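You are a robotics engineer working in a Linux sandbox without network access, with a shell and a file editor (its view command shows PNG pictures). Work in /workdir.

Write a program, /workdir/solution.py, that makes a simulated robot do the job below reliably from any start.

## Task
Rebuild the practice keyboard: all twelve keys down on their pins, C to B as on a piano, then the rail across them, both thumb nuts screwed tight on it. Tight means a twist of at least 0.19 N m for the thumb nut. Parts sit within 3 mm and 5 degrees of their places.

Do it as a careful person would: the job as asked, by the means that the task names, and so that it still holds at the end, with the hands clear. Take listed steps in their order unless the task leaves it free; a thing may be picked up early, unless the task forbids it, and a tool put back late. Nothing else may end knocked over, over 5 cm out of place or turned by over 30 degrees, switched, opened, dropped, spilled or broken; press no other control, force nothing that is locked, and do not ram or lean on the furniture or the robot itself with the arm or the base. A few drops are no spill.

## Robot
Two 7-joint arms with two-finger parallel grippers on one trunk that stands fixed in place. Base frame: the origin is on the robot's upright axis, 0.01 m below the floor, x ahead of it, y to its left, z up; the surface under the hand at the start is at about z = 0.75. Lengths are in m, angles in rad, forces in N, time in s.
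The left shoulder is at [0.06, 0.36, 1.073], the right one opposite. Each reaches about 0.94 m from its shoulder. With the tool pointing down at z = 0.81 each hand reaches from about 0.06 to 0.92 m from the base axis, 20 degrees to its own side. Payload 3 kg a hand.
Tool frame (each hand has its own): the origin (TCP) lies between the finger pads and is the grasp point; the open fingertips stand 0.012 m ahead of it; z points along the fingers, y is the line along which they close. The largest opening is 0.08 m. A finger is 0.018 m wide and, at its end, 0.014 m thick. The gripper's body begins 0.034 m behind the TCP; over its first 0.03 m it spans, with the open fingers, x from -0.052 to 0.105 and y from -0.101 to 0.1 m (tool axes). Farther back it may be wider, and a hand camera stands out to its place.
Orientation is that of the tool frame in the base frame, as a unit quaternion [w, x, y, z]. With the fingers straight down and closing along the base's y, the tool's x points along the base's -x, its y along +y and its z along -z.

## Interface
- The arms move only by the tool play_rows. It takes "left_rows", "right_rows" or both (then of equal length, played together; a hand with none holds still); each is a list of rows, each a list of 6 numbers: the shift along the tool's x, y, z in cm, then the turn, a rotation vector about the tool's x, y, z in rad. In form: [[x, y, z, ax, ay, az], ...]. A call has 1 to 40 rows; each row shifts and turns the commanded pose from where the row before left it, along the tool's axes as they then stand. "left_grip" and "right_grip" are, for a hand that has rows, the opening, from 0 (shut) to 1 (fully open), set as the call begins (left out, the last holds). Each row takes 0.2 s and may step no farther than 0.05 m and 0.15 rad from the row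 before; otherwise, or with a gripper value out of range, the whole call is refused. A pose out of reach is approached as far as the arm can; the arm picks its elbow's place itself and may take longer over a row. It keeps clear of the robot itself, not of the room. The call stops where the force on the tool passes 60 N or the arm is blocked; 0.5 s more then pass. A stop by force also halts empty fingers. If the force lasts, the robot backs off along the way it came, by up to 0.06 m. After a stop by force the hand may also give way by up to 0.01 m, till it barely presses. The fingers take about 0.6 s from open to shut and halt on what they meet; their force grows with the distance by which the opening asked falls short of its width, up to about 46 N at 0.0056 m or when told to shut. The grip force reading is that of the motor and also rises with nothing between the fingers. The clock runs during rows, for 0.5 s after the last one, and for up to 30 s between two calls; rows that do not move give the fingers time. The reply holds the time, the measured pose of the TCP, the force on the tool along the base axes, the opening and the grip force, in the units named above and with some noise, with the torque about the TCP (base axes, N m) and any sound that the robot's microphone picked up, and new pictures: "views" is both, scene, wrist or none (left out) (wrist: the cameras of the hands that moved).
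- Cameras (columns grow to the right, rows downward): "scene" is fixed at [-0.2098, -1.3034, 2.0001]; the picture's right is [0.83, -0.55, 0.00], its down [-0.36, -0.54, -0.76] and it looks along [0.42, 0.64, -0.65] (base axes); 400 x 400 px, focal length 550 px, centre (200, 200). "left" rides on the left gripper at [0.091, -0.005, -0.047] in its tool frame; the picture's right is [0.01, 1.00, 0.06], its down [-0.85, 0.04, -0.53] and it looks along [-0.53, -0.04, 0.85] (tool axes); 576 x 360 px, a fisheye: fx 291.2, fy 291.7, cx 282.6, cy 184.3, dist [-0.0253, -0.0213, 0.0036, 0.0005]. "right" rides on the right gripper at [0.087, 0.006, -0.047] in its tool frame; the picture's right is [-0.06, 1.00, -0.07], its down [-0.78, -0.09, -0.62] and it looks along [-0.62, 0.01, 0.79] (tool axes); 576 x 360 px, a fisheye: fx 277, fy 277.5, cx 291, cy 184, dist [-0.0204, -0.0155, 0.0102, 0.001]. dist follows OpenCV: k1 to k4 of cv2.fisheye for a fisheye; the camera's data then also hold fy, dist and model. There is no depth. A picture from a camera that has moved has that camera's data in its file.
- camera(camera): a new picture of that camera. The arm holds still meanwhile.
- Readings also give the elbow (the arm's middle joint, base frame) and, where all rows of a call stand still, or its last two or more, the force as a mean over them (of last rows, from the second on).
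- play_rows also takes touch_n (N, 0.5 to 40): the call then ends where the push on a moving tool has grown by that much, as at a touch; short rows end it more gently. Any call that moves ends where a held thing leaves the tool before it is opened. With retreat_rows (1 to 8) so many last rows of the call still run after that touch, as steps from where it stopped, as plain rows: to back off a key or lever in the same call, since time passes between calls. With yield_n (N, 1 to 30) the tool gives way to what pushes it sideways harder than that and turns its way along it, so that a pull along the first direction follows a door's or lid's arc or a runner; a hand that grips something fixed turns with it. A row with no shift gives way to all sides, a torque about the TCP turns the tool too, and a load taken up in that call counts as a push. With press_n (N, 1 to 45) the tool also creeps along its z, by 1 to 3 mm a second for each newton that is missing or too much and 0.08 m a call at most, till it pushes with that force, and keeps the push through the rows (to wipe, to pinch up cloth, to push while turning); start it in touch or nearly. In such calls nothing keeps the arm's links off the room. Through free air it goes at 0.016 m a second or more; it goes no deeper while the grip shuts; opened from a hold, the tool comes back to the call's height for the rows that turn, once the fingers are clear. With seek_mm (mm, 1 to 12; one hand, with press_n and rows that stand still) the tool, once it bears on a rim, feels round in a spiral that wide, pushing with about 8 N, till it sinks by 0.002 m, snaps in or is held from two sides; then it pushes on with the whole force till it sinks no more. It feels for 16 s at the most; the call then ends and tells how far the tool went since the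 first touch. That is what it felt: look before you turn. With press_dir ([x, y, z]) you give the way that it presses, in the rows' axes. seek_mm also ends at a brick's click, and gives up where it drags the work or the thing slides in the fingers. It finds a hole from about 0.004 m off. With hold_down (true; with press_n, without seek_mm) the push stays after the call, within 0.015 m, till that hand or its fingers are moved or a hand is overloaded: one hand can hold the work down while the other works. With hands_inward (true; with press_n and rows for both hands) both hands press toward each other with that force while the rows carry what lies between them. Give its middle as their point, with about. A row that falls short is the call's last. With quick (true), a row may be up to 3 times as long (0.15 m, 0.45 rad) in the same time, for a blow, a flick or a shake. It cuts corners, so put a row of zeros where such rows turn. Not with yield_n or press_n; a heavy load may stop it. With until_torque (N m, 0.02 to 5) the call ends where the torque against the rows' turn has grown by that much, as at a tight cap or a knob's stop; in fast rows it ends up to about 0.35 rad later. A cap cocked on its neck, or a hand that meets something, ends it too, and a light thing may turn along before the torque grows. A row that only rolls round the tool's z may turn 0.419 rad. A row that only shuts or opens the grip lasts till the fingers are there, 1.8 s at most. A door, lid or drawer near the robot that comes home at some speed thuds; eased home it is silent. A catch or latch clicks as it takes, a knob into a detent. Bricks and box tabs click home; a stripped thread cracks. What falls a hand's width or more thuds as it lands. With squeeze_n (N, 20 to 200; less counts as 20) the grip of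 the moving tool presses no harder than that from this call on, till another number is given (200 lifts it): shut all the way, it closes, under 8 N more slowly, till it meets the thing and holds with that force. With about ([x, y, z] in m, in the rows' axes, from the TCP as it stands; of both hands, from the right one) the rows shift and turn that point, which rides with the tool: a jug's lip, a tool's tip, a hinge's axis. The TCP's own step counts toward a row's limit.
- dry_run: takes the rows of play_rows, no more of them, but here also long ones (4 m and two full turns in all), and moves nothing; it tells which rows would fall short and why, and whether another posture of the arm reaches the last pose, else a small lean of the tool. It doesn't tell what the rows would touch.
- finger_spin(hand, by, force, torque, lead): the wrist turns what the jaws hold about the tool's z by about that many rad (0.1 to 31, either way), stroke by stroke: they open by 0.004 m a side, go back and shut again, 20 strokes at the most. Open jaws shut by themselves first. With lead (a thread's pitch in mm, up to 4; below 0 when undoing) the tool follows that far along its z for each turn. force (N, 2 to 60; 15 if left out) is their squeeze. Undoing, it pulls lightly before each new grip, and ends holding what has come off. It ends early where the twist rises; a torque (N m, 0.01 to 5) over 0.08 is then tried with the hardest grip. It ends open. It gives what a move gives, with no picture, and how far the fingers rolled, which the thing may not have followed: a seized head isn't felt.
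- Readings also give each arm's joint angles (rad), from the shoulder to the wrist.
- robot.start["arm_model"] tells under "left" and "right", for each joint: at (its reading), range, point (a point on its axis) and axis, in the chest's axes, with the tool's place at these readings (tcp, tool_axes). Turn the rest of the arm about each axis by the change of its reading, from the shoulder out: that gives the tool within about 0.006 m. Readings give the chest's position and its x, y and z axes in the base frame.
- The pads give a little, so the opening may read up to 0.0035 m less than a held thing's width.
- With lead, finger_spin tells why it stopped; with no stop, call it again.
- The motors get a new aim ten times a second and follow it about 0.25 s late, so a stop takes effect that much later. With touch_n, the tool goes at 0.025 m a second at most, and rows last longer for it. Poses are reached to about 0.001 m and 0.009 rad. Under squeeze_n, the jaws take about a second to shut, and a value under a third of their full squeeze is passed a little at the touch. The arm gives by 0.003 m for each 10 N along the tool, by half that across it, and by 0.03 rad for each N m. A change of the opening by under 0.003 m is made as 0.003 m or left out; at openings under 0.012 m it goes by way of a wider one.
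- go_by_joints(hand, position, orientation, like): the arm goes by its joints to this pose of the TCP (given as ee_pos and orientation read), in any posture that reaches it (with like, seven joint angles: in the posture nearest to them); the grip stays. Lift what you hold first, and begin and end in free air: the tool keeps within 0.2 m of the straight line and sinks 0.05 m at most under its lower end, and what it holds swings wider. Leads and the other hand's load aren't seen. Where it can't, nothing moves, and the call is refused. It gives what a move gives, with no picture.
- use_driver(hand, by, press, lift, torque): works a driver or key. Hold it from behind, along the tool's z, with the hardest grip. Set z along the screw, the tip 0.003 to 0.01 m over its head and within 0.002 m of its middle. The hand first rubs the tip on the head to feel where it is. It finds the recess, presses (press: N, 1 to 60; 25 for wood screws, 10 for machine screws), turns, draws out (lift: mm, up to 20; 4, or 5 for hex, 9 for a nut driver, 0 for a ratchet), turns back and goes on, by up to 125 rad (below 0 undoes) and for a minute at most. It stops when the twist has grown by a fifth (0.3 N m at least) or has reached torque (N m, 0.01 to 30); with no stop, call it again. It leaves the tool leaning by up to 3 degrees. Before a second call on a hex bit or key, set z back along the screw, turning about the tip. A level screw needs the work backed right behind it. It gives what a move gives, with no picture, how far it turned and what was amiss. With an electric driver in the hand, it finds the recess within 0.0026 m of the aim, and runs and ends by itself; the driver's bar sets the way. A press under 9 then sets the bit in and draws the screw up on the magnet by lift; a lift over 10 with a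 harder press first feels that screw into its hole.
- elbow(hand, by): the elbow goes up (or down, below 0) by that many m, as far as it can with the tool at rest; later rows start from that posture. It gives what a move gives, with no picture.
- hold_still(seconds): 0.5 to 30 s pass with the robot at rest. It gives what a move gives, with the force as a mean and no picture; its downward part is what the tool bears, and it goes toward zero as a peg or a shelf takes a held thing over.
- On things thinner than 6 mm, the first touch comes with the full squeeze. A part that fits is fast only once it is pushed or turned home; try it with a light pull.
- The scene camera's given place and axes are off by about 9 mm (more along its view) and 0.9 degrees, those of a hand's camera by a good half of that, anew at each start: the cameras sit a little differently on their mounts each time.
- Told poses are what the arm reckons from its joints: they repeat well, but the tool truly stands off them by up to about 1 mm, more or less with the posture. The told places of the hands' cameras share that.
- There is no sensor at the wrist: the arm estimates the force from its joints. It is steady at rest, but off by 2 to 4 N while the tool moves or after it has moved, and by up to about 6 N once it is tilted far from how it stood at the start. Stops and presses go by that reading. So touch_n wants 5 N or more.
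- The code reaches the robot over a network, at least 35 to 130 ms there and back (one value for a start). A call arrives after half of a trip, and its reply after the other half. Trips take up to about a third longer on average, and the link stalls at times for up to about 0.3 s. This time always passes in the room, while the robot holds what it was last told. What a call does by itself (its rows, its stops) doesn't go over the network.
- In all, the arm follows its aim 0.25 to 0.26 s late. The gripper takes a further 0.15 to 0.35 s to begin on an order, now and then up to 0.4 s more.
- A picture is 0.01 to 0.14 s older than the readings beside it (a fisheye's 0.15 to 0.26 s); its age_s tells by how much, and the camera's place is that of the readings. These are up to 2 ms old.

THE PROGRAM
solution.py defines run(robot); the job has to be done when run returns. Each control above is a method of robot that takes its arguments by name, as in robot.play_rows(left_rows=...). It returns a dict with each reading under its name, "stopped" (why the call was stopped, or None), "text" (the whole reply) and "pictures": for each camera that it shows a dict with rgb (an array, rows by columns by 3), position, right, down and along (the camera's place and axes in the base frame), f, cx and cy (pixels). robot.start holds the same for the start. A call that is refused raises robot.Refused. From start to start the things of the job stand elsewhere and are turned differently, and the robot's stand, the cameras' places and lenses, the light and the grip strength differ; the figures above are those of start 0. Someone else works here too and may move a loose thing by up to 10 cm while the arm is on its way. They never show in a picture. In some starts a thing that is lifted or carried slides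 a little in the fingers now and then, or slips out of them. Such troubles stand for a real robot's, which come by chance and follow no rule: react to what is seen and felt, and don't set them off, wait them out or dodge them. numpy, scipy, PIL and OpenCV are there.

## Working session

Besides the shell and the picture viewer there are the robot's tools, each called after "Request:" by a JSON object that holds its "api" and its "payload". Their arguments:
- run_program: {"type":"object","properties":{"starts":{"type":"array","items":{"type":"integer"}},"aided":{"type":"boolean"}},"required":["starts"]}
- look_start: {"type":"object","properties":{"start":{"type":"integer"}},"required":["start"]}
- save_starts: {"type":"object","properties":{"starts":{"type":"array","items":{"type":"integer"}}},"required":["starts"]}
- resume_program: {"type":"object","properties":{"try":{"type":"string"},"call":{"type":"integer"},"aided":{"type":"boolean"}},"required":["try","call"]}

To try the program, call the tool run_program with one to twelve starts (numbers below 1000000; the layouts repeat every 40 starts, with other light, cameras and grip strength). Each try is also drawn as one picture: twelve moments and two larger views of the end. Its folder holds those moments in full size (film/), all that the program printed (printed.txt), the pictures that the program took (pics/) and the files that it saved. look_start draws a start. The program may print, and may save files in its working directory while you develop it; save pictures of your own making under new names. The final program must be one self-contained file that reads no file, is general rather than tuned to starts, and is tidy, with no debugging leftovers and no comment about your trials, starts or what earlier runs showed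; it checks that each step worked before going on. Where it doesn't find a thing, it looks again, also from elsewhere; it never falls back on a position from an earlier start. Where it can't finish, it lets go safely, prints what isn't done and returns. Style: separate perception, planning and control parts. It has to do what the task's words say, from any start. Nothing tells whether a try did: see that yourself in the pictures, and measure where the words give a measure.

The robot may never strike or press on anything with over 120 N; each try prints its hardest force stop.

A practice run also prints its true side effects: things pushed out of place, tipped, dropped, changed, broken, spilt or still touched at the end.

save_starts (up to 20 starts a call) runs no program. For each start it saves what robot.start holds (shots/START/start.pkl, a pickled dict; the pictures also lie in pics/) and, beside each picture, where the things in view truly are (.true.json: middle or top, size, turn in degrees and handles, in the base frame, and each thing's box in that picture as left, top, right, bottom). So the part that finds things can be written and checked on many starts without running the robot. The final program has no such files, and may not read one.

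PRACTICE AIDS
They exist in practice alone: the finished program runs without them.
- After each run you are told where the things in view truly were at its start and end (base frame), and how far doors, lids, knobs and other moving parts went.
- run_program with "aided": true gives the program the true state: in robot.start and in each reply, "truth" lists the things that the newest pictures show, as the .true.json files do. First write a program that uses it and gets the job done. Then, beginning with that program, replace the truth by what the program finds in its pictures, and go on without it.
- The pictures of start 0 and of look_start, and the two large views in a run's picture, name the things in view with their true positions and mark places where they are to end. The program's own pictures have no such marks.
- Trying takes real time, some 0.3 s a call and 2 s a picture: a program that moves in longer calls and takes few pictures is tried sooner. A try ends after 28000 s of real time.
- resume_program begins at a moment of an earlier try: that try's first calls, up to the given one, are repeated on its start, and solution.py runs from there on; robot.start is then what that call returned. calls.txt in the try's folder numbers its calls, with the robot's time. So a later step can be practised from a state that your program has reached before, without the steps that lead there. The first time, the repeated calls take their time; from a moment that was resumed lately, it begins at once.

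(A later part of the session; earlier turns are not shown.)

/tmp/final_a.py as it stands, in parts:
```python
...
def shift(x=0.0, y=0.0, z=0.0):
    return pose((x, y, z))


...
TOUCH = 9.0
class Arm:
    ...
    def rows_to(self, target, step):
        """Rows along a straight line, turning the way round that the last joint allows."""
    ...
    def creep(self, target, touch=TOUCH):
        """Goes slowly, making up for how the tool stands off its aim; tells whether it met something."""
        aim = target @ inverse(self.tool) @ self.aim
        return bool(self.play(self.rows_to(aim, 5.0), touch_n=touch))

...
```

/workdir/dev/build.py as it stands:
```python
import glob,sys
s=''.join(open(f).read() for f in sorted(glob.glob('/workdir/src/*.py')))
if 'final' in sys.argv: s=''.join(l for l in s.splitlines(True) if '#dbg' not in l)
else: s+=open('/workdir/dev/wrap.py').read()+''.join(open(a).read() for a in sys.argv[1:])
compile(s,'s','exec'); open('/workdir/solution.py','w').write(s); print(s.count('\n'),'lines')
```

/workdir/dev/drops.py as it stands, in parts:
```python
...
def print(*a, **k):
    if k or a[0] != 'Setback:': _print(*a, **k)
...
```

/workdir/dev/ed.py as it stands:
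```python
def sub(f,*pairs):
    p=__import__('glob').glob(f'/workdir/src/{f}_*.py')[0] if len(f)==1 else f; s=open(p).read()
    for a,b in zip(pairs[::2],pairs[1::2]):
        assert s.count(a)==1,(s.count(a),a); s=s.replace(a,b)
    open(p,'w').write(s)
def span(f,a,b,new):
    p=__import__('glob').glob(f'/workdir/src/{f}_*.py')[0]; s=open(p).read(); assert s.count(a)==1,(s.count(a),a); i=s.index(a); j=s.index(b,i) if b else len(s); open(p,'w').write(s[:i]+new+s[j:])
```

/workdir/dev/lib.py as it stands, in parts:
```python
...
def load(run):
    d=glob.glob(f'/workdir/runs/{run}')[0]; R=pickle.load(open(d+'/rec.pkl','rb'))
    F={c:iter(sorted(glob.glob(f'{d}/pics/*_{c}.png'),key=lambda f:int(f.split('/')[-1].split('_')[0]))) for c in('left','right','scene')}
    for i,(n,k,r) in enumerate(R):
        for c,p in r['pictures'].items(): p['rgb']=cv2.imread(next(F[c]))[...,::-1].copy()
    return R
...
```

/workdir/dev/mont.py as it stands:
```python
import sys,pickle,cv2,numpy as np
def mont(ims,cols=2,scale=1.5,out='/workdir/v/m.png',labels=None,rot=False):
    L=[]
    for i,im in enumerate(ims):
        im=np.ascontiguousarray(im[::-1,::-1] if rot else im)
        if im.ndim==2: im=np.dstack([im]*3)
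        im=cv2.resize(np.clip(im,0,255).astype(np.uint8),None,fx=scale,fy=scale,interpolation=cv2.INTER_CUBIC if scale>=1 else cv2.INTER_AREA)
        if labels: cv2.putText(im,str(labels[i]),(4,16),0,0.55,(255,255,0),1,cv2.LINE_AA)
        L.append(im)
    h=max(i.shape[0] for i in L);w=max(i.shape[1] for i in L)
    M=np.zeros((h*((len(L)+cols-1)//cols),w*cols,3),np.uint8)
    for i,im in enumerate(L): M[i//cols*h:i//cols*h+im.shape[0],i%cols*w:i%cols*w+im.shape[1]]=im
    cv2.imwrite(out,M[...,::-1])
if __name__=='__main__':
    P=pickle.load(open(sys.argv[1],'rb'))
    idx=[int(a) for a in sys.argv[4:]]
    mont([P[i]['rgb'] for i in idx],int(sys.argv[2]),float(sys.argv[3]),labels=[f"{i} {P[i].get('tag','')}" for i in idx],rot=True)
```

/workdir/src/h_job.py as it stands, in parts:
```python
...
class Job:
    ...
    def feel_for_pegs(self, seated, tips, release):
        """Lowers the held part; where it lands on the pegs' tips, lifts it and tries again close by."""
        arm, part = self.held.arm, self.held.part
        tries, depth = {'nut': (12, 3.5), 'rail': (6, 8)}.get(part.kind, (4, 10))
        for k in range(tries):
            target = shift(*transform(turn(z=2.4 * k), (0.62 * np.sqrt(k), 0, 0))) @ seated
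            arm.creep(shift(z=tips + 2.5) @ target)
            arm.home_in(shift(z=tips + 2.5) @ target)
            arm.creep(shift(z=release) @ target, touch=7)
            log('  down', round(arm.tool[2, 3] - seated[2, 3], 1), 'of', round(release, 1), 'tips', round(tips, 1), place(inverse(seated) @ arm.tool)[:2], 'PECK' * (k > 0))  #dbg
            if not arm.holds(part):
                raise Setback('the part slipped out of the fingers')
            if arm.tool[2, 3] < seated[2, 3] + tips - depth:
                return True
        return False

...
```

```bash
cd /workdir && sed -n 140,225p runs/033_start315/log.txt | cut -c1-260; sed -n 385,410p runs/033_start315/calls.txt | cut -c1-400; cat src/g_control.py
```

```text
273  465   frame [  0.96 786.     0.84 141.  ] [-0.6   0.01  0.1 ] [0.05 0.67 0.76]
273  465   height key 6 (F) [1.   0.78 0.98 0.81 0.96 0.72]
273  465 MOVE left B key 12 (B) [ 0.   31.73 15.7 ] [-1.57  0.   -0.    0.  ] 5 1.3 
276  470   follow B 1.0 86 [-0.48  0.67  0.17]
280  477   follow B 1.0 86 [ 0.2  -0.21 -0.05]
280  477   home 0 [-0.38  0.25 -0.23] [ 4.33 -3.64  0.89]
284  484     > play_rows ['heard: thud', 'stopped in row 5 (left hand): the held thing left the tool; the commanded pose is now the measured one']
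284  484 SETBACK stopped in row 5 (left hand): the held thing left the tool
287  488   frame [  0.96 786.     0.86 143.  ] [-0.58 -0.27  0.07] [0.06 0.68 0.33]
295  499   follow rail 1.0 230 [ 0.22 -0.33 -1.01]
295  499   found 0 white 0.0 [551.85 397.26 747.23] -0.0 0.97
295  499 MOVE left B key 12 (B) [ 0.   31.73 15.7 ] [-1.57  0.   -0.    0.  ] 5 1.3 
299  504   follow B 1.0 86 [ 0.26  0.29 -0.05]
303  510   follow B 1.0 86 [ 0.29 -0.12 -0.14]
303  510   home 0 [-0.04 -0.25 -0.13] [ 3.98 -0.38  1.39]
307  517     > play_rows ['heard: thud', 'stopped in row 5 (left hand): the held thing left the tool; the commanded pose is now the measured one']
307  517 SETBACK stopped in row 5 (left hand): the held thing left the tool
310  521   frame [  0.95 779.     0.84 139.  ] [0.2  0.21 0.04] [-0.03  0.74  0.41]
318  533   follow rail 1.0 233 [-0.16  0.04 -0.83]
318  533   found 0 white 0.0 [556.94 333.92 747.23] -0.0 0.97
318  533 MOVE left B key 12 (B) [ 0.   31.73 15.7 ] [-1.57  0.   -0.    0.  ] 5 1.3 
321  538   follow B 1.0 86 [ 0.58  0.55 -0.01]
325  544   follow B 1.0 86 [ 0.03 -0.39 -0.18]
325  544   home 0 [ 0.12 -0.05 -0.43] [ 2.29 -6.84 -0.87]
331  557   held [0.84 0.85 0.85 0.31 0.25] [ 0.23 -0.48  0.31] [-14.17   1.79  -2.33]
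331  557   frame [  0.9  496.     0.57  65.  ] [ 1.05 -0.31  0.26] [-1.01 -0.1  -1.18]
333  559   home 1 [-0.13  0.43  0.73] [-4.53  2.56 -2.4 ]
334  560   down 14.4 of 15.4 tips 31.2 [-0.02  0.04] 
339  568   frame [  0.97 833.     0.82 108.  ] [-0.97  0.28  0.17] [-0.02  0.76  0.19]
339  568   height key 12 (B) [0.99 1.11 0.97 1.13 0.81 1.59]
339  568 MOVE right D key 3 (D) [ 0.   63.46 18.35] [-1.57  0.   -0.    0.  ] 5 2.1 
344  581   follow D 1.0 89 [0.28 0.6  0.31]
344  581   follow nut 0.0 0 [-0.  0. -0.]
344  581   follow nut 1.0 17 [-0.81  0.77  0.08]
347  587   follow D 0.97 70 [-0.13 -0.3  -0.14]
347  587   home 0 [0.25 0.1  0.63] [-1.93  6.02 -6.79]
353  596   held [0.48 0.56 0.56 0.53 0.28] [ 0.06  1.1  -4.55] [26.59  0.89  1.22]
353  596   frame [  0.94 497.     0.69  72.  ] [ 0.03 -0.35 -0.02] [-1.14  0.24  1.49]
355  598   home 1 [-0.38 -0.13 -0.01] [-0.37 -5.45 -2.25]
356  599   down 9.6 of 10.4 tips 31.2 [-0.43  0.07] 
361  606   frame [  0.98 888.     0.79  70.  ] [ 0.23 -0.3   0.21] [-0.43 -1.21 -2.85]
361  606   height key 3 (D) [0.99 0.97 0.97 1.03 0.68 6.64]
361  606 MOVE right black key 11 (black) [  0.   114.22  18.35] [-1.57  0.   -0.    0.  ] 2 4.3 
363  611   follow black 1.0 58 [0.43 0.68 0.05]
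363  611   follow nut 0.0 0 [-0.  0. -0.]
363  611   follow nut 0.0 0 [0. 0. 0.]
366  616   follow black 1.0 58 [-0.38 -0.17  0.01]
366  616   home 0 [-0.24  0.11  0.23] [ 3.98 -0.43 -2.91]
372  625   held [0.47 0.47 0.18 0.1  0.14] [-0.    0.17 -0.36] [-0.5   0.05 -0.29]
372  625   frame [  0.96 442.     0.83  84.  ] [-0.9  -0.27 -0.04] [-1.25 -0.35  1.87]
373  626   home 0 [-0.11 -0.24 -0.45] [2.24 1.29 2.26]
374  628   down 13.2 of 13.4 tips 31.2 [0.65 0.21] 
379  635   frame [  0.98 928.     0.79  56.  ] [0.8  0.24 0.26] [-0.46 -1.17 -1.88]
379  635   height key 11 (black) [1.   0.59 0.98 0.69 0.96 1.08 0.83 7.08]
379  635 MOVE left rail the rail [95.18 -0.   15.17] [ 3.14  0.   -0.    0.  ] 5 3.3 
384  645   follow rail 0.85 86 [ 0.27 -0.3  -0.21]
387  650   follow rail 0.83 86 [ 0.2  -0.02 -0.12]
387  650   home 0 [-0.28  0.25  0.8 ] [-3.86  2.26 -3.73]
393  660   held [1.   0.97 0.61 0.53 0.4 ] [-1.31  0.07 -3.95] [  2.41 -31.46   2.04]
393  660   frame [  0.95 401.     0.85  52.  ] [-0.35  0.46  0.28] [0.41 0.09 4.26]
394  662   home 0 [-0.26 -0.05 -0.33] [ 4.61 -2.88 -2.32]
395  663     > play_rows ["stopped in row 3 (left hand): the force on the tool changed by as much as was asked; the commanded pose now lies on the row's line, as far along as the tool got"]
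395  663   down 28.7 of -0.2 tips 29.6 [-1.18  0.47] 
397  664   home 1 [-0.31  0.03  0.67] [ 2.09  0.22 -2.28]
398  666     > play_rows ["stopped in row 3 (left hand): the force on the tool changed by as much as was asked; the commanded pose now lies on the row's line, as far along as the tool got"]
398  666   down 28.5 of -0.2 tips 29.6 [ 0.02 -0.18] PECK
400  667   home 1 [-0.44  0.02 -0.43] [ 2.37  3.03 -2.28]
401  668     > play_rows ["stopped in row 3 (left hand): the force on the tool changed by as much as was asked; the commanded pose now lies on the row's line, as far along as the tool got"]
401  668   down 27.6 of -0.2 tips 29.6 [-2.43  1.14] PECK
403  670   home 1 [ 0.08 -0.2   0.57] [ 6.16 -1.62 -2.34]
404  671     > play_rows ['stopped in row 3 (left hand): the force on the tool passed its limit at 60 N (the readings are from after the stop); the commanded pose is now the measured one']
404  671   down 28.4 of -0.2 tips 29.6 [0.17 1.01] PECK
405  672   home 0 [-0.44 -0.14 -0.03] [ 0.54 -1.05 -2.25]
406  674   down 0.7 of -0.2 tips 29.6 [-1.58 -0.87] PECK
411  679   frame [  0.94 912.     0.91  67.  ] [0.22 0.3  0.17] [-0.09  0.98 -2.57]
411  679   height the rail [0.74 0.07 0.72 0.19]
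411  679 MOVE right nut the right thumb nut [ 0.   0.  15.7] [ 0.79  0.   -0.    0.  ] 5 1.0 
415  688   follow nut 0.89 35 [ 0.25 -0.51  0.1 ]
415  688   follow nut 0.83 36 [ 1.27 -0.54  0.01]
418  694   follow nut 0.81 36 [ 0.03 -0.08 -0.22]
418  694   home 0 [-0.06 -0.14 -0.43] [ 1.85  0.77 -0.42]
424  703   held [0.97 0.8  0.23 0.37 0.42] [0.18 0.15 0.15] [-6.6   2.62 -0.02]
424  703   frame [  0.87 437.     0.76  50.  ] [ 0.32 -0.5   0.28] [-0.48 -0.05 -2.66]
429  707   home 3 [ 0.4  -0.74  0.72] [-1.86  2.74 -5.41]
430  708     > play_rows ["stopped in row 4 (right hand): the force on the tool changed by as much as was asked; the commanded pose now lies on the row's line, as far along as the tool got"]
430  708   down 6.2 of 0.0 tips 14.8 [-0.16  0.25] 
385 645.9 s play_rows
386 649.6 s play_rows
387 650.4 s play_rows
388 652.2 s play_rows
389 653.3 s play_rows
390 655.5 s play_rows
391 658.5 s play_rows
392 659.4 s play_rows
393 660.2 s play_rows
394 661.7 s play_rows
395 662.8 s play_rows
396 663.5 s play_rows
397 664.3 s play_rows
398 665.5 s play_rows
399 666.2 s play_rows
400 667.0 s play_rows
401 668.1 s play_rows
402 669.1 s play_rows
403 669.9 s play_rows
404 670.9 s play_rows
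405 671.6 s play_rows
406 673.6 s play_rows
407 674.7 s play_rows
408 676.1 s play_rows
409 676.8 s play_rows
410 678.4 s play_rows
# ======================================================================================
# Control: one arm
# ======================================================================================

STILL = [0.0] * 6
TOUCH = 9.0


class Arm:
    """Moves one hand by rows, and keeps track of the pose that it was last told."""

    def __init__(self, robot, hand):
        self.robot, self.hand = robot, hand
        self.reply = robot.start
        self.reach = Reach(robot.start, hand)
        self.mount = Placed()
        self.aim = self.tool
        camera = inverse(self.tool) @ self.view().told
        self.gaze = shift(*place(camera)) @ turn(y=np.arctan2(camera[0, 2], camera[2, 2]) + 0.12)

    def reading(self, name):
        return self.reply[f'{self.hand}_{name}']

    @property
    def tool(self):
        rotation = Rotation.from_quat(np.roll(self.reading('orientation'), -1)).as_matrix()
        return pose(1000 * np.array(self.reading('ee_pos')), rotation)

    @property
    def opening(self):
        return 1000 * self.reading('opening')

    def holds(self, part):
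        return -4.5 < self.opening - opening_for(part, 0) < 2.5

    def view(self):
        return View(self.reply['pictures'][self.hand], self.mount, self.tool, self.opening)

    def play(self, rows, opening=None, **options):
        """Plays rows; returns why they were stopped, or None."""
        if opening is not None:
            options[f'{self.hand}_grip'] = float(np.clip(opening / FULL_OPENING, 0, 1))
        for first in range(0, len(rows), 40):
            self.reply = self.robot.play_rows(**{f'{self.hand}_rows': rows[first:first + 40]}, **options)
            for row in rows[first:first + 40]:
                self.aim = self.aim @ shift(*10 * np.array(row[:3])) @ turn(*row[3:])
            if self.reply['stopped'] or 'press_n' in options or 'now the measured' in self.reply['text']:
                self.aim = self.tool
                break
        return self.reply['stopped']

    def skill(self, name, **options):
        """Runs one of the robot's own routines with this hand; returns why it stopped, or None."""
        self.reply = getattr(self.robot, name)(hand=self.hand, **options)
        self.aim = self.tool
        return self.reply['stopped']

    def rows_to(self, target, step):
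        """Rows along a straight line, turning the way round that the last joint allows."""
        start, end = (np.r_[place(tool), yaw_and_lean(tool)[1], self.reach.unwrapped_yaw(tool)]
                      for tool in (self.aim, target))
        way = end - start
        count = int(np.ceil(max(length(way[:3]) / step, (length(way[3:6]) + abs(way[6])) / 0.14, 1)))
        rows, last = [], self.aim
        for state in np.linspace(start, end, count + 1)[1:]:
            tool = shift(*state[:3]) @ turn(*state[3:6]) @ turn(z=state[6]) @ FINGERS_DOWN
            change, last = inverse(last) @ tool, tool
            rows.append(np.r_[place(change) / 10, turn_vector(change)].tolist())
        return rows

    def move(self, target, step=40.0, **options):
        """Goes through free air."""
        stopped = self.play(self.rows_to(target, step), **options)
        if stopped or length(place(self.tool) - place(target)) > 12:
            raise Setback(stopped.split(';')[0] if stopped else f'a pose was out of the {self.hand} hand\'s reach')

    def creep(self, target, touch=TOUCH):
        """Goes slowly, making up for how the tool stands off its aim; tells whether it met something."""
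        aim = target @ inverse(self.tool) @ self.aim
        return bool(self.play(self.rows_to(aim, 5.0), touch_n=touch))

    def home_in(self, target, tolerance=0.5):
        """Trims the measured pose toward a target close by."""
        for _ in range(4):
            error = inverse(target) @ self.tool
            if length((place(self.tool) - place(target))[:2]) < tolerance and abs(heading(error)) < tolerance / 120:
                break
            self.move(target @ inverse(self.tool) @ self.aim)
        log('  home', _, place(self.tool) - place(target), 1e3 * turn_vector(inverse(target) @ self.tool))  #dbg

    def set_fingers(self, opening):
        self.play([STILL], opening)

    def look(self):
        self.play([STILL], views='wrist')
        return self.view()

    def within_reach(self, tool):
        """This pose, drawn toward the shoulder as far as is needed to reach it."""
        inward = unit((self.reach.shoulder - place(tool)) * (1, 1, 0))
        while self.reach.spare_length(tool) < 15:
            tool = shift(*5 * inward) @ tool
        return tool

    def viewpoint(self, point, distance, yaw, slant):
        """The tool pose from which the camera looks at a point, slanting this far from straight down."""
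        gaze = shift(*point) @ turn(z=yaw) @ turn(y=-slant) @ shift(z=distance) @ FINGERS_DOWN
        return self.within_reach(gaze @ inverse(self.gaze))

    def centre_wrist(self):
        """Rolls the tool till the last joint stands in the middle of its range."""
        roll = self.reach.roll_middle - self.reach.roll_sign * self.reading('joint angles')[6]
        self.play([[0, 0, 0, 0, 0, float(roll) / 12]] * 12)

    @property
    def twisted(self):
        """Tells whether the upper arm has swung round, which leaves the shoulder little room."""
        return abs(self.reading('joint angles')[2]) > 1.3

    def untwist(self):
        """Goes by the joints to the usual posture for the tool's pose, if there is a way from here."""
        roll = self.reach.roll_sign * (self.reach.roll(self.tool) + self.reach.roll_middle)
        with contextlib.suppress(self.robot.Refused):
            self.skill('go_by_joints', position=self.reading('ee_pos'), orientation=self.reading('orientation'),
                       like=[float(angle) for angle in (self.reach.azimuth(self.tool), 0.3, 0, 1.9, 0, 1, roll)])

    def raise_elbow(self, sag):
        """Brings the elbow back up if it has swung down by more than this."""
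        if abs(self.reading('joint angles')[2]) > sag:
            self.skill('elbow', by=0.15)
```

```bash
cd /workdir && cat dev/lib.py | head -60; python - <<'E'
import pickle
R=pickle.load(open('runs/033_start315/rec.pkl','rb'))
print(type(R), len(R))
for n in (395,398,401,404,405,406):
    r=R[n-1] if isinstance(R,list) else R[n]
    if isinstance(r,(tuple,list)):
        print(n,[x if not isinstance(x,dict) else {k:v for k,v in x.items() if k in('left_wrist_force','left_wrist_torque','left_ee_pos','stopped','touch_n','left_opening')} for x in r])
    else:
        print(n,{k:v for k,v in r.items() if k in('left_wrist_force','left_wrist_torque','left_ee_pos','stopped','left_opening')})
E
```

```text
import sys,glob,pickle,json,time
sys.path.insert(0,'/workdir/dev')
from mont import mont
def log(*a): pass
for _f in sorted(glob.glob('/workdir/src/*.py')): exec(compile(open(_f).read(),_f,'exec'))
np.set_printoptions(suppress=True,linewidth=200,precision=2)
def kind_of(n): return n[6].upper() if 'white' in n else 'black' if 'black' in n else 'rail' if 'rail' in n else 'nut' if 'nut' in n else 'frame'
def truth_bodies(T):
    f=T[0]; s=(sum(f['size'][:2])+T[1]['size'][1]+T[2]['size'][1]+T[13]['size'][0])/(.218+.289+.262+.216+.217); z=f['foot_top_z'][0]*1e3
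    out=[]
    for t in T:
        k=kind_of(t['name']); off=(-HEAD_OFFSETS[k],16.2) if k in LETTERS else (0,-6.8) if k=='black' else (0,0)
        out.append(Body(shift(t['centre'][0]*1e3,t['centre'][1]*1e3,z)@turn(z=np.radians(t['yaw']))@shift(off[0]*s,off[1]*s),s,k))
    return out
def layout(st): return truth_bodies(json.load(open(f'/workdir/shots/{st%40}/pics/000_scene.true.json'))['things'])
def draw(traces,view=None,z=2):
    view=view or traces[0].view
    im=cv2.resize(view.image,None,fx=z,fy=z,interpolation=cv2.INTER_CUBIC).clip(0,255).astype(np.uint8)
    for t in traces:
        if t.view is not view or not len(t.points): continue
        for a,ok in zip(view.project(transform(t.body.matrix,t.points)),t.confirmed()):
            cv2.circle(im,tuple(((a+.5)*z).astype(int)),1,(0,255,255) if ok else (255,0,255),-1)
    return im
def load(run):
    d=glob.glob(f'/workdir/runs/{run}')[0]; R=pickle.load(open(d+'/rec.pkl','rb'))
    F={c:iter(sorted(glob.glob(f'{d}/pics/*_{c}.png'),key=lambda f:int(f.split('/')[-1].split('_')[0]))) for c in('left','right','scene')}
    for i,(n,k,r) in enumerate(R):
        for c,p in r['pictures'].items(): p['rgb']=cv2.imread(next(F[c]))[...,::-1].copy()
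    return R
def toolof(d,h): return pose(1e3*np.array(d[h+'_ee_pos']),Rotation.from_quat(np.roll(d[h+'_orientation'],-1)).as_matrix())
class Run:
    def __init__(s,run):
        s.R=load(run); f=glob.glob(f'/workdir/runs/{run}/ov.pkl'); s.OV,s.ST=pickle.load(open(f[0],'rb')) if f else ({},{})
        s.M={h:Placed(m) for h,m in s.ST[max(s.ST)]['mounts'].items()} if s.ST else {h:Placed() for h in SIDES}
    def view(s,n):
        d=s.R[n][2]; (h,p),=d['pictures'].items(); v=View(p,s.M[h],toolof(d,h),1e3*d[h+'_opening']); v.n=n; v.hand=h; v.tool=toolof(d,h); return v
    def bench(s,n):
        st=s.ST[n]; b=Bench(); b.table=st['table']; b.frame=Body(*st['frame']); k=b.frame.scale; b.loose=[Body(p,k,kd) for kd,p in st['loose']]; b.free_table=st['free']
        for p,r in zip(b.loose,st.get('rolls',[])): p.roll=r
        b.fitted={x:Body(b.seat_pose(x),k,x.kind) for g in STAGES for x in g if x.name in st['fitted']}; return b
<class 'list'> 571
395 ['play_rows', {'touch_n': 9.0}, {'stopped': None, 'left_ee_pos': [0.5829, 0.0441, 0.847], 'left_wrist_force': [-2.6, -2.1, 1.3], 'left_wrist_torque': [0.19, -0.43, 0.05], 'left_opening': 0.023}]
398 ['play_rows', {}, {'stopped': None, 'left_ee_pos': [0.5824, 0.0446, 0.848], 'left_wrist_force': [-1.3, -1.7, -0.5], 'left_wrist_torque': [0.25, -0.14, -0.24], 'left_opening': 0.023}]
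401 ['play_rows', {}, {'stopped': None, 'left_ee_pos': [0.5828, 0.0433, 0.8469], 'left_wrist_force': [-0.9, -1.6, 0.5], 'left_wrist_torque': [0.04, -0.23, -0.04], 'left_opening': 0.023}]
404 ['play_rows', {}, {'stopped': None, 'left_ee_pos': [0.5839, 0.0448, 0.8479], 'left_wrist_force': [-1.1, -0.9, 0.3], 'left_wrist_torque': [0.11, -0.27, -0.08], 'left_opening': 0.023}]
405 ['play_rows', {'touch_n': 7}, {'stopped': 'stopped in row 3 (left hand): the force on the tool passed its limit at 60 N (the readings are from after the stop); the commanded pose is now the measured one', 'left_ee_pos': [0.5843, 0.045, 0.8436], 'left_wrist_force': [-1.6, 0.1, 2.4], 'left_wrist_torque': [0.01, -0.27, -0.08], 'left_opening': 0.023}]
406 ['play_rows', {'touch_n': 9.0}, {'stopped': None, 'left_ee_pos': [0.5815, 0.0438, 0.8473], 'left_wrist_force': [-2.4, -0.6, 1.3], 'left_wrist_torque': [0.1, -0.4, -0.18], 'left_opening': 0.023}]
```

```bash
cd /workdir && timeout 560 python dev/t2.py 13 14 33 2>&1 | tail -30 | cut -c1-300
```

```text
/workdir/dev/t2.py:11: RuntimeWarning: invalid value encountered in arccos
  tilt=np.arccos(-m.grip[2,2]); odd=m.cost>2.6 or not m.seat
13 RAKE left 0.4 86 t0.50 9s
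14 Dr[u32 z21 t0.0 p5 c2.6] Al[u13 z16 t0.0 p5 c3.1] bl[u13 z16 t0.0 p5 c5.1] Bl[u13 z16 t0.0 p5 c4.5] RAKE right -0.8 66 t0.50 7s
33 Dr[u17 z15 t0.0 p5 c4.4] Gl[u-17 z16 t0.2 p5 c5.5] bl[RELAY u28 z15 t0.0 p5 c1.0] RAKE left -0.8 86 t0.65 rl[u-46 z16 t0.3 p5 c4.4] 13s
```

```bash
cd /workdir && python - <<'E'
import sys; sys.path.insert(0,'dev')
from ed import *
sub('g','def creep(self, target, touch=TOUCH):','def creep(self, target, touch=TOUCH, step=5.0):',
    'self.rows_to(aim, 5.0), touch_n=touch','self.rows_to(aim, step), touch_n=touch')
sub('h','arm.creep(shift(z=release) @ target, touch=7)','arm.creep(shift(z=release) @ target, touch=7, step=3.5)')
E
grep -n "step=3.5\|step=5.0" src/*.py; cat src/f_plan.py
```

```text
src/g_control.py:77:    def creep(self, target, touch=TOUCH, step=5.0):
src/h_job.py:304:            arm.creep(shift(z=release) @ target, touch=7, step=3.5)
# ======================================================================================
# Planning
# ======================================================================================

TRAVEL_HEIGHT = 120.0
EASY_X = 520.0
HANDOVER_OPENING = 36.0


def other_hand(hand):
    return 'left' if hand == 'right' else 'right'


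def yaw_and_lean(tool):
    """Splits a tool's orientation into a turn about the vertical and a lean away from it."""
    axis = np.cross(-UP, tool[:3, 2])
    lean = unit(axis) * np.arctan2(length(axis), -tool[2, 2])
    return heading(turn(*-lean) @ tool @ FINGERS_DOWN), lean


class Reach:
    """Which poses an arm can take with its elbow up."""

    def __init__(self, start, hand):
        model = start['arm_model'][hand]
        joints = 1000 * np.array(model['point'])
        to_tool = 1000 * np.array(model['tcp']) - joints[5]
        self.side = SIDES[hand]
        self.shoulder = 1000 * np.array(start['chest position']) + joints[1] @ np.array(start['chest axes'])
        self.upper_arm, self.forearm = length(joints[3] - joints[1]), length(joints[5] - joints[3])
        self.forearm_crook = np.arccos(abs(unit(joints[5] - joints[3]) @ model['axis'][4]))
        self.hand_length = abs(to_tool @ model['axis'][6])
        self.wrist_offset = length(np.cross(to_tool, model['axis'][6]))
        self.roll_sign = np.sign(to_tool @ model['axis'][6])
        self.roll_middle = np.mean(model['range'][6]) * self.roll_sign
        self.roll_range = np.ptp(model['range'][6]) / 2

    def azimuth(self, tool):
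        x, y, _ = place(tool @ shift(z=-self.hand_length)) - self.shoulder
        return np.arctan2(y, x)

    def roll(self, tool):
        """How far the last joint stands from the middle of its range."""
        return wrap(self.azimuth(tool) - yaw_and_lean(tool)[0] - self.roll_middle)

    def unwrapped_yaw(self, tool):
        return self.azimuth(tool) - self.roll_middle - self.roll(tool)

    def wrist(self, tool, approach):
        """Where the wrist is when the arm comes from this direction."""
        axis = tool[:3, 2]
        return place(tool) - self.hand_length * axis - self.wrist_offset * unit(approach - (approach @ axis) * axis)

    def stretch(self, tool):
        """The line from the shoulder to the wrist."""
        return self.wrist(tool, place(tool @ shift(z=-self.hand_length)) - self.shoulder) - self.shoulder

    def spare_length(self, tool):
        return self.upper_arm + self.forearm - length(self.stretch(tool))

    def forearm_line(self, tool):
        """The level direction of the forearm, and how far it dips below that."""
        line = self.stretch(tool)
        bend = (line @ line + self.forearm ** 2 - self.upper_arm ** 2) / (2 * self.forearm * length(line))
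        return unit(line * (1, 1, 0)), np.arccos(min(bend, 1)) + self.forearm_crook - np.arcsin(unit(line)[2])

    def wrist_bend(self, tool):
        """How much more the fingers dip than the forearm."""
        outward, dip = self.forearm_line(tool)
        return np.arctan2(-tool[2, 2], tool[:3, 2] @ outward) - dip

    def wrist_boxes(self, tool):
        """The wrist's housing, which hangs low when the fingers point outward."""
        outward, dip = self.forearm_line(tool)
        forearm = np.cos(dip) * outward - np.sin(dip) * UP
        hinge = unit(np.cross(forearm, tool[:3, 2]))
        level = unit(np.cross(hinge, UP))
        housing = pose(self.wrist(tool, forearm), np.column_stack([level, hinge, np.cross(level, hinge)]))
        return housing @ np.array([box((-x, x), (-58, 130), (-z, z)) for x, z in ((25, 56), (42, 50), (56, 37))])

    def strain(self, tool):
        """Zero for an easy pose, more toward the arm's limits and infinite beyond them."""
        sideways_lean = abs((turn(z=-self.azimuth(tool)) @ tool)[1, 2])
        spare, spare_roll = self.spare_length(tool), self.roll_range - abs(self.roll(tool)) - 1.5 * sideways_lean
        across, radius = -self.side * tool[1, 3], length((place(tool) - self.shoulder)[:2])
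        if spare < 4 or spare_roll < 0.25 or across > 290 or radius < 220 or self.wrist_bend(tool) < -0.3:
            return np.inf
        return np.maximum([(45 - spare) / 20, (9 - spare) / 2, 0.8 - spare_roll, across / 400,
                           4 * (0.15 - self.wrist_bend(tool))], 0).sum()

    def allows(self, tool, obstacles):
        """Tells whether the arm gets to a pose with its wrist clear of the obstacles."""
        upright = tool[2, 2] < -0.97
        return np.isfinite(self.strain(tool)) and (upright or gap(self.wrist_boxes(tool), obstacles) > 4.5)


@dataclass
class Move:
    """One part taken by one hand to its seat, to the other hand for an onward move, or to a spot on the table."""
    hand: str
    part: Body
    grip: np.ndarray
    play: float
    goal: np.ndarray
    seat: Seat = None
    cost: float = 0.0
    onward: 'Move' = None


@dataclass
class Rake:
    """Shut fingers that slide a part to where it can be gripped, from behind it or from on top."""
    hand: str
    part: Body
    start: np.ndarray
    end: np.ndarray
    cost: float
    on_top: bool = False


def opening_for(part, play):
    return part.shape.width * part.scale + 2 * play


def fingers_at(height, tilt):
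    """The tool pose, tilted about the closing line, with the fingertips at this height."""
    return shift(z=height + 12 * np.cos(tilt) + 7.5 * abs(np.sin(tilt))) @ turn(y=tilt) @ FINGERS_DOWN


def clears_level(tool, z):
    return gap(tool @ gripper_boxes(30), np.array([box((-2000, 2000), (-2000, 2000), (z - 500, z))])) > 0.3


def tumbled_nut_grips(nut):
    """Grips across the head of a nut that does not stand on its collar."""
    head = shift(*transform(nut.shape.upright, (0, 0, NUT_HEAD)) * nut.scale)
    yaws = np.arange(0, 2 * np.pi, np.pi / 8 if nut.roll == np.pi else np.pi)
    options = [(2 * abs(tilt) - depth / 8, head @ turn(z=yaw) @ turn(y=tilt) @ shift(z=12 - depth) @ FINGERS_DOWN)
               for yaw, tilt, depth in itertools.product(yaws, (0, -0.2, 0.2, -0.38, 0.38, 0.6, 0.88), (2, -1, -5))]
    return sorted((option for option in options if clears_level(option[1], 0)), key=lambda option: option[0])


def grips(part):
    """The tool poses, in a part's own axes, in which it can be held; the best come first."""
    if part.kind == 'nut':
        spots = [(0.0, turn(z=angle)) for angle in np.arange(32) * 13 * np.pi / 16]
        spots += [(2.0, spot @ turn(z=np.pi / 32)) for _, spot in spots]
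        depths, tilts = {12.5: 0.0, 10.0: 0.5, 8.0: 1.0}, (0.2, 0.35, 0.5, 0.54, 0.56, 0.58, 0.65)
    elif part.kind == 'rail':
        spots = [(abs(x + 30) / 25, turn(z=angle) @ shift(x * part.scale))
                 for x in range(-100, 101, 10) for angle in (0, np.pi)]
        depths, tilts = {11.0: 0.0, 6.5: 1.5}, (0.25, 0.5)
    else:
        front = -84 if part.kind != 'black' else -18 if part.roll else -90
        spots = [(abs(y - 30) / 50 + 0.3 * (angle > 0), shift(y=y * part.scale) @ turn(z=angle))
                 for y in range(front, 115, 6) for angle in (-np.pi / 2, np.pi / 2)]
        depths, tilts = {12.5: 0.0, 10.0: 0.7, 7.0: 1.7}, (0.2, 0.4)
    tilts = [0.0] + [sign * tilt for tilt in tilts for sign in (-1, 1)]
    options = []
    for (spot_cost, spot), (depth, depth_cost), tilt in itertools.product(spots, depths.items(), tilts):
        short = 19 * tilt if part.kind == 'nut' else 0
        options.append((spot_cost + depth_cost * (1 + 5 * abs(tilt)) + 5 * abs(tilt),
                        spot @ shift(short) @ fingers_at(max(part.shape.height - depth, 3) * part.scale, tilt)))
    return sorted(options, key=lambda option: option[0])


class Planner:
    """Chooses which part goes next, by which hand and with which grip."""

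    COSTLIEST_FITTING_GRIP = {'nut': 1.1, 'rail': 2.4, 'white': 2.6, 'black': 2.6}

    def __init__(self, bench, reaches):
        self.bench, self.reaches = bench, reaches
        self.known_grips = {}
        self.failed_grips = []

    def grips(self, part):
        key = part.family, part.roll
        if key not in self.known_grips:
            self.known_grips[key] = tumbled_nut_grips(part) if part.roll and part.kind == 'nut' else grips(part)
        return self.known_grips[key]

    def pickups(self, part, plays, obstacles, costliest=np.inf):
        """Yields the cost, hand, grip and finger play with which a part can be taken where it lies."""
        obstacles = obstacles[length(obstacles[:, :3, 3] - part.point()) < 400]
        for cost, grip in self.grips(part):
            if cost > costliest:
                return
            tool = part.pose @ grip
            if any(length(place(tool) - place(failed)) < 10 and tool[:3, 0] @ failed[:3, 0] > 0.9
                   for failed in self.failed_grips):
                continue
            for play in plays:
                if gap(tool @ gripper_boxes(opening_for(part, play)), obstacles) > min(0.75 * play, 3):
                    for hand, reach in self.reaches.items():
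                        if reach.allows(tool, obstacles):
                            yield cost + reach.strain(tool) + 4 / play, hand, grip, play
                    break

    def release_height(self, part, grip, goal, seat):
        """How far above its seat a part has to be let go for the fingers to stay clear; None if too far."""
        obstacles = self.bench.obstacles(*self.bench.loose)
        hand = joined(goal @ grip @ gripper_boxes(opening_for(part, play)) for play in (-0.5, 4))
        lowest = None
        for height in np.arange(seat.highest_release * part.scale, -0.5, -1.0):
            if gap(shift(z=height) @ hand, obstacles) < 1.2:
                break
            lowest = height
        return lowest

    def seat_goals(self, part):
        """The empty seats for a part, each with every pose in which it may sit there."""
        turns = {'nut': np.arange(8) * np.pi / 4, 'rail': (0, np.pi)}.get(part.kind, (0,))
        return [(seat, self.bench.seat_pose(seat) @ turn(z=angle))
                for seat in self.bench.empty_seats() if seat.kind == part.kind for angle in turns]

    def fitting_move(self, part, plays, obstacles):
        """The best way to take a part straight to its seat, if there is one."""
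        best = None
        pickups = self.pickups(part, plays, obstacles, self.COSTLIEST_FITTING_GRIP[part.family])
        for tried, (pick_cost, hand, grip, play) in enumerate(pickups):
            if best and tried > 24:
                break
            for seat, goal in self.seat_goals(part):
                cost = pick_cost + 1.5 * self.reaches[hand].strain(goal @ grip)
                if part.kind == 'nut':
                    cost += 1 - unit(place(goal) - self.bench.frame.point()) @ (goal @ grip)[:3, 0]
                if cost < (best.cost if best else np.inf) and self.release_height(part, grip, goal, seat) is not None:
                    best = Move(hand, part, grip, play, goal, seat, cost)
        return best

    def free_spots(self, part):
        """Yields poses on bare table, with room for the fingers, where a part could be laid; nearest first."""
        bench = self.bench
        obstacles = bench.obstacles(part)
        frame = bench.frame.boxes[:1]
        spots = bench.free_table[::3]
        for spot in spots[np.argsort(length(spots - part.point()[:2]) + 0.5 * abs(spots[:, 0] - 480))]:
            for angle in (0, np.pi) if part.kind != 'rail' else (0, np.pi / 2):
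                laid = part.moved_to(shift(*spot, bench.table) @ turn(z=heading(bench.frame.pose) + angle))
                if gap(laid.boxes, frame) > 50 and gap(laid.boxes, obstacles) > 24 and bench.bare_under(laid.boxes):
                    yield laid

    def best_pickups(self, part, plays, count=40):
        pickups = self.pickups(part, plays, self.bench.obstacles(part))
        return sorted(itertools.islice(pickups, count), key=lambda pickup: pickup[0])

    def relay_move(self, part, pickups, useful=lambda laid: True):
        """A way to lay a part on a free spot that `useful` accepts, if there is one."""
        obstacles = self.bench.obstacles(part)
        turns = {'nut': np.arange(8) * np.pi / 4, 'rail': (0, np.pi)}.get(part.kind, (0,))
        for laid in itertools.islice(self.free_spots(part), 0, 600 if pickups else 0, 3):
            for (cost, hand, grip, play), angle in itertools.product(pickups[:8], turns):
                reach, goal = self.reaches[hand], laid.pose @ turn(z=angle)
                if (reach.strain(goal @ grip) < 1 and reach.allows(goal @ grip, obstacles)
                        and gap(goal @ grip @ gripper_boxes(opening_for(part, 5)), obstacles) > 4):
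                    if useful(laid):
                        return Move(hand, part, grip, play, goal, None, cost)
                    break
        return None

    def straight_move(self, parts, plays):
        moves = [self.fitting_move(part, plays, self.bench.obstacles(part)) for part in parts]
        return min(filter(None, moves), key=lambda move: move.cost - (move.part.kind == 'black'), default=None)

    def two_step_move(self, parts, plays):
        """Lays a part where it can be taken to its seat from."""
        for part in parts:
            def easy_from(laid):
                onward = self.fitting_move(laid, (5,), self.bench.obstacles(part))
                return onward and self.reaches[onward.hand].strain(laid.pose @ onward.grip) < 0.6

            move = self.relay_move(part, self.best_pickups(part, plays), easy_from)
            if move:
                return move
        return None

    def clearing_move(self, parts, plays, within=22):
        """Lays aside another part that keeps the fingers from one of these."""
        for part, other in itertools.product(parts, self.bench.loose):
            if other is not part and gap(part.boxes, other.boxes) < within:
                move = self.relay_move(other, self.best_pickups(other, plays),
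                                       lambda laid: gap(part.boxes, laid.boxes) > within + 2)
                if move:
                    return move
        return None

    def rakes(self, part, plays, hand, share, pull):
        """Yields the ways to draw a bar in by this much, at this share of its half length from the middle."""
        bar, reach, obstacles = part.boxes[0], self.reaches[hand], self.bench.obstacles(part)
        _, across, along = sorted(bar[:3, :3].T, key=lambda axis: length(axis[:2]))
        outward = unit(across) * np.sign(across @ (place(bar) - reach.shoulder))
        lever = np.sign(share) * np.hypot(share, 1) * along
        pivot = shift(*place(bar) + share * along - lever)
        swing = turn(z=np.arctan2(pull * np.cross(outward, lever)[2], lever @ lever))
        swung = part.moved_to(pivot @ swing @ inverse(pivot) @ part.pose)
        onward = gap(swung.boxes, obstacles) > 15 and next(self.pickups(swung, plays, obstacles), None)
        if not onward:
            return
        behind = place(bar) + share * along + (length(across) + 17) * outward
        for tilt, skew in itertools.product((0.2, 0.35, 0.5, 0.65), (0, -0.3, 0.3)):
            facing = turn(z=np.arctan2(-outward[1], -outward[0]) + skew)
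            start = shift(*behind[:2], self.bench.table) @ facing @ fingers_at(3, tilt)
            path = [shift(*-way * outward) @ start for way in np.linspace(0, pull + 6, 4)]
            if all(reach.allows(tool, obstacles) and gap(tool @ gripper_boxes(0), obstacles) > 4 for tool in path):
                yield Rake(hand, part, start, path[-1], onward[0] + reach.strain(start) + 3 * tilt + abs(skew))

    def raking_move(self, parts, plays):
        """Swings one end of a bar to where it can be gripped."""
        ways = list(itertools.product(self.reaches, (-0.8, -0.4, 0.4, 0.8), (40, 60, 80)))
        rakes = [rake for part in parts if part.kind != 'nut' for way in ways for rake in self.rakes(part, plays, *way)]
        return min(rakes, key=lambda rake: rake.cost, default=None)

    def presses(self, part, play):
        """Yields the cost and the tool's pose for ways to set the shut fingertips on a part's top."""
        obstacles = self.bench.obstacles(part)
        _, across, along = sorted(part.boxes[0][:3, :3].T, key=lambda axis: length(axis[:2]))
        shares = (0, -0.3, 0.3, -0.6, 0.6, -0.88, 0.88) if part.kind != 'nut' else (0,)
        leans = ((0, 0), (0, -4), (0, 4), (-0.3, 0), (0.3, 0), (-0.5, 0), (0.5, 0))
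        top = place(part.boxes[0]) + part.matrix[:3, 2] * part.shape.height / 2
        for share, quarter, (tilt, aside) in itertools.product(shares, range(4), leans):
            spot = shift(*top + share * along + aside * unit(across))
            tool = spot @ turn(z=heading(part.pose) + quarter * np.pi / 2) @ fingers_at(0, tilt)
            hand = tool @ gripper_boxes(0)
            if gap(hand, obstacles) > play and gap(hand, part.boxes) > -5 and clears_level(tool, self.bench.table + 4):
                yield abs(share) + 2 * abs(tilt) + abs(aside) / 10, tool

    def drags(self, part, presses):
        """Yields the ways to slide a part over bare table without pushing it into other things."""
        obstacles = self.bench.obstacles(part)
        for angle, distance in itertools.product(np.arange(16) * np.pi / 8, (35, 60, 100)):
            way = turn(z=heading(part.pose) + angle)[:3, 0]
            shifts = [shift(*step * way) for step in np.linspace(0, distance, 6)]
            gaps = [gap(moved @ part.boxes, obstacles) for moved in shifts]
            if min(gaps) < min(gaps[0] - 1, 3) or not self.bench.bare_under(shifts[-1] @ part.boxes[:1]):
                continue
            clear = (press for press in presses
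                     if gap(joined(moved @ press[1] @ gripper_boxes(0) for moved in shifts), obstacles) > 1.2)
            for (cost, tool), hand in itertools.product(itertools.islice(clear, 4), self.reaches):
                reach, ends = self.reaches[hand], (tool, shifts[-1] @ tool)
                if all(reach.allows(end, obstacles) for end in ends):
                    effort = sum(map(reach.strain, ends)) + distance / 100 - min(gaps[-1], 30) / 15
                    yield Rake(hand, part, *ends, cost + effort, on_top=True)

    def dragging_move(self, parts, plays):
        """Slides a part away from what leaves the fingers no room."""
        drags = []
        for part in parts:
            drags += self.drags(part, sorted(self.presses(part, plays[-1]), key=lambda press: press[0]))
        tried = set()
        for drag in sorted(drags, key=lambda drag: drag.cost):
            moved = drag.part.moved_to(drag.end @ inverse(drag.start) @ drag.part.pose)
            spot = tuple(moved.point().round())
            if spot not in tried and any(self.pickups(moved, (5,), grown(self.bench.obstacles(drag.part), 2), 3)):
                return drag
            tried.add(spot)
        return None

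    def rescuing_move(self):
        """Fetches a nut from behind the frame while the keys are not yet in the hand's way."""
        bench = self.bench
        keys = [Body(bench.seat_pose(seat), bench.frame.scale, seat.kind) for seat in KEY_SEATS]
        keyboard = grown(joined(body.boxes for body in [bench.frame, *keys]), 2)
        nuts = [part for part in bench.loose if part.kind == 'nut' and not part.roll]
        return self.two_step_move([nut for nut in nuts if not any(self.pickups(nut, (3,), keyboard, 2.6))], (3, 2))

    def tippings(self, nut, plays):
        """Yields ways to take a tumbled nut and set it down at the origin, so that it falls on toward its
        collar or, at a higher cost, lies as before."""
        for cost, hand, grip, play in self.pickups(nut, plays, self.bench.obstacles(nut)):
            for tilt in (0.88, 0.65, -0.15, -0.38, np.arcsin(grip[2, 0])):
                tipped = turn(y=tilt) @ FINGERS_DOWN @ inverse(grip)
                tipped = shift(z=-transform(tipped, nut.shape.edges[:, 0] * nut.scale)[:, 2].min()) @ tipped
                roll = np.arccos(np.clip((tipped @ nut.shape.upright)[2, 2], -1, 1))
                falls = roll < 0.55 or roll < nut.roll - 1.2
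                if (falls or abs(roll - nut.roll) < 0.01) and clears_level(tipped @ grip, 0):
                    yield Move(hand, nut, grip, play, tipped, None, cost + 3 * roll + 10 * (not falls))

    def tipping_move(self, nut, plays):
        """Tips a tumbled nut toward upright, on a spot with room for the leaning hand."""
        obstacles = self.bench.obstacles(nut)
        spots = list(itertools.islice(self.free_spots(nut.moved_to(shift(EASY_X, *nut.point()[1:]))), 0, 400, 4))
        moves = sorted(self.tippings(nut, plays), key=lambda move: move.cost)
        for move, laid, yaw in itertools.product(moves[:2] + moves[2::9], spots, np.arange(8) * 3 * np.pi / 4):
            reach, goal = self.reaches[move.hand], shift(*laid.point()) @ turn(z=yaw) @ move.goal
            tool = goal @ move.grip
            hand = tool @ gripper_boxes(opening_for(nut, 5))
            if (reach.strain(tool) < 0.3 and reach.allows(tool, obstacles) and gap(hand, obstacles) > 15
                    and self.bench.bare_under(hand[:7])):
                return replace(move, goal=goal)
        return None

    def meetings(self, key, turned, hand, grip):
        """Yields the cost, the held key's pose and the other hand's grip for ways to hand it over."""
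        giver, taker = self.reaches[hand], self.reaches[other_hand(hand)]
        change = inverse(key.pose) @ key.as_if(turned)
        upright_grips = [other for cost, other in self.grips(turned) if other[2, 2] < -0.99 and other[2, 3] < 16.5]
        others = [other for other in upright_grips
                  if gap(grip @ gripper_boxes(HANDOVER_OPENING), change @ other @ gripper_boxes(HANDOVER_OPENING)) > 20]
        for yaw, share, other in itertools.product(np.arange(12) * np.pi / 6, (0.35, 0.5, 0.65), others[:2]):
            meeting = (shift(EASY_X, 0, self.bench.table + 240) @ turn(z=yaw)
                       @ turn(y=share * (turned.roll - key.roll)))
            given, taken = meeting @ grip, meeting @ change @ other
            apart = giver.side * (transform(given, (0, 0, -200)) - transform(taken, (0, 0, -200)))[1]
            cost = giver.strain(given) + taker.strain(taken) + 4 * abs(share - 0.5) - apart / 300
            if apart > 250 and np.isfinite(cost):
                yield cost, meeting, other

    def handover_move(self, key, plays):
        """Passes a tumbled key to the other hand, which lays it down a quarter turn nearer to upright."""
        turned = Body(key.pose, key.scale, key.family, key.roll - np.copysign(np.pi / 2, key.roll))
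        for cost, hand, grip, play in self.best_pickups(key, plays, 200):
            for _, meeting, other in sorted(self.meetings(key, turned, hand, grip), key=lambda way: way[0])[:1]:
                onward = self.relay_move(turned, [(0, other_hand(hand), other, 5)])
                if onward:
                    return Move(hand, key, grip, play, meeting, None, cost, onward)
        return None

    def righting_move(self, parts, plays):
        moves = ((self.tipping_move if part.kind == 'nut' else self.handover_move)(part, plays) for part in parts)
        return next(filter(None, moves), None)

    def spinning_grip(self, seat):
        """The hand, and its pose in the seat's axes, that can best turn a nut on its stud."""
        def cost(choice):
            reach, tool = self.reaches[choice[0]], self.bench.seat_pose(seat) @ choice[1]
            outward = np.sign(seat.position[0]) * choice[1][0, 0]
            return reach.strain(tool) + reach.strain(tool @ turn(z=0.5)) - outward

        poses = [turn(z=angle) @ fingers_at(5.5, 0) for angle in np.arange(8) * np.pi / 4]
        return min(itertools.product(self.reaches, poses), key=cost)

    def refined(self, move):
        """The same move after a closer look at the part, or a like one; None if there is none any more."""
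        part, obstacles = move.part, self.bench.obstacles(move.part)
        hand = part.pose @ move.grip @ gripper_boxes(opening_for(part, move.play))
        if gap(hand, obstacles) > min(0.6 * move.play, 2.5):
            return move
        other = not part.roll and self.best_move([part], (self.straight_move, self.two_step_move))
        return other if other and other.hand == move.hand else None

    def best_move(self, parts, strategies):
        for plays, strategy in itertools.product(((5, 3, 2), (1.2,)), strategies):
            move = strategy(parts, plays)
            if move:
                return move
        return None

    def next_move(self):
        wanted = {seat.kind for seat in self.bench.open_seats()}
        parts = [part for part in self.bench.loose if part.kind in wanted]
        upright, tumbled = [part for part in parts if not part.roll], [part for part in parts if part.roll]
        move = (self.rescuing_move()
                or self.best_move(upright, (self.straight_move, self.two_step_move, self.clearing_move))
                or self.best_move(tumbled, (self.righting_move, self.clearing_move))
                or self.best_move(parts, (self.raking_move, self.dragging_move))
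                or self.clearing_move(parts, (5, 3, 2), within=90))
        if not move and self.failed_grips:
            self.failed_grips.clear()
            return self.next_move()
        return move
```

```bash
cd /workdir && python dev/build.py final && awk 'length>120' solution.py | wc -l; grep -n "dbg\|log(\|pickle\|open(" solution.py | head; python -m pyflakes solution.py 2>&1 | head; wc -l solution.py; sed -n 1,30p solution.py; cp solution.py /tmp/final_b.py
```

```text
2151 lines
0
404:    return np.log(np.maximum(colours, 0) + 8)
519:            inner, outer = (np.log(np.maximum(view.colours(pixels + side * normals), 0) + 20) for side in (0.8, -0.8))
python3.13: No module named pyflakes
2151 solution.py
"""Rebuilds the practice keyboard: twelve keys on their pins, then the rail, then both thumb nuts.

Lengths are in millimetres, angles in radians and forces in newtons; a pose is a 4 x 4 matrix.
"""
import contextlib
import functools
import itertools
from dataclasses import dataclass, field, replace

import cv2
import numpy as np
from scipy.ndimage import gaussian_filter1d
from scipy.optimize import linear_sum_assignment
from scipy.spatial import KDTree
from scipy.spatial.transform import Rotation

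SIDES = {'left': 1, 'right': -1}
FULL_OPENING = 80.0


class Setback(Exception):
    """A step did not work; the job goes on after a fresh look."""


# ======================================================================================
# Geometry
# ======================================================================================

UP = np.array([0.0, 0.0, 1.0])
FINGERS_DOWN = np.diag([-1.0, 1.0, -1.0, 1.0])
```

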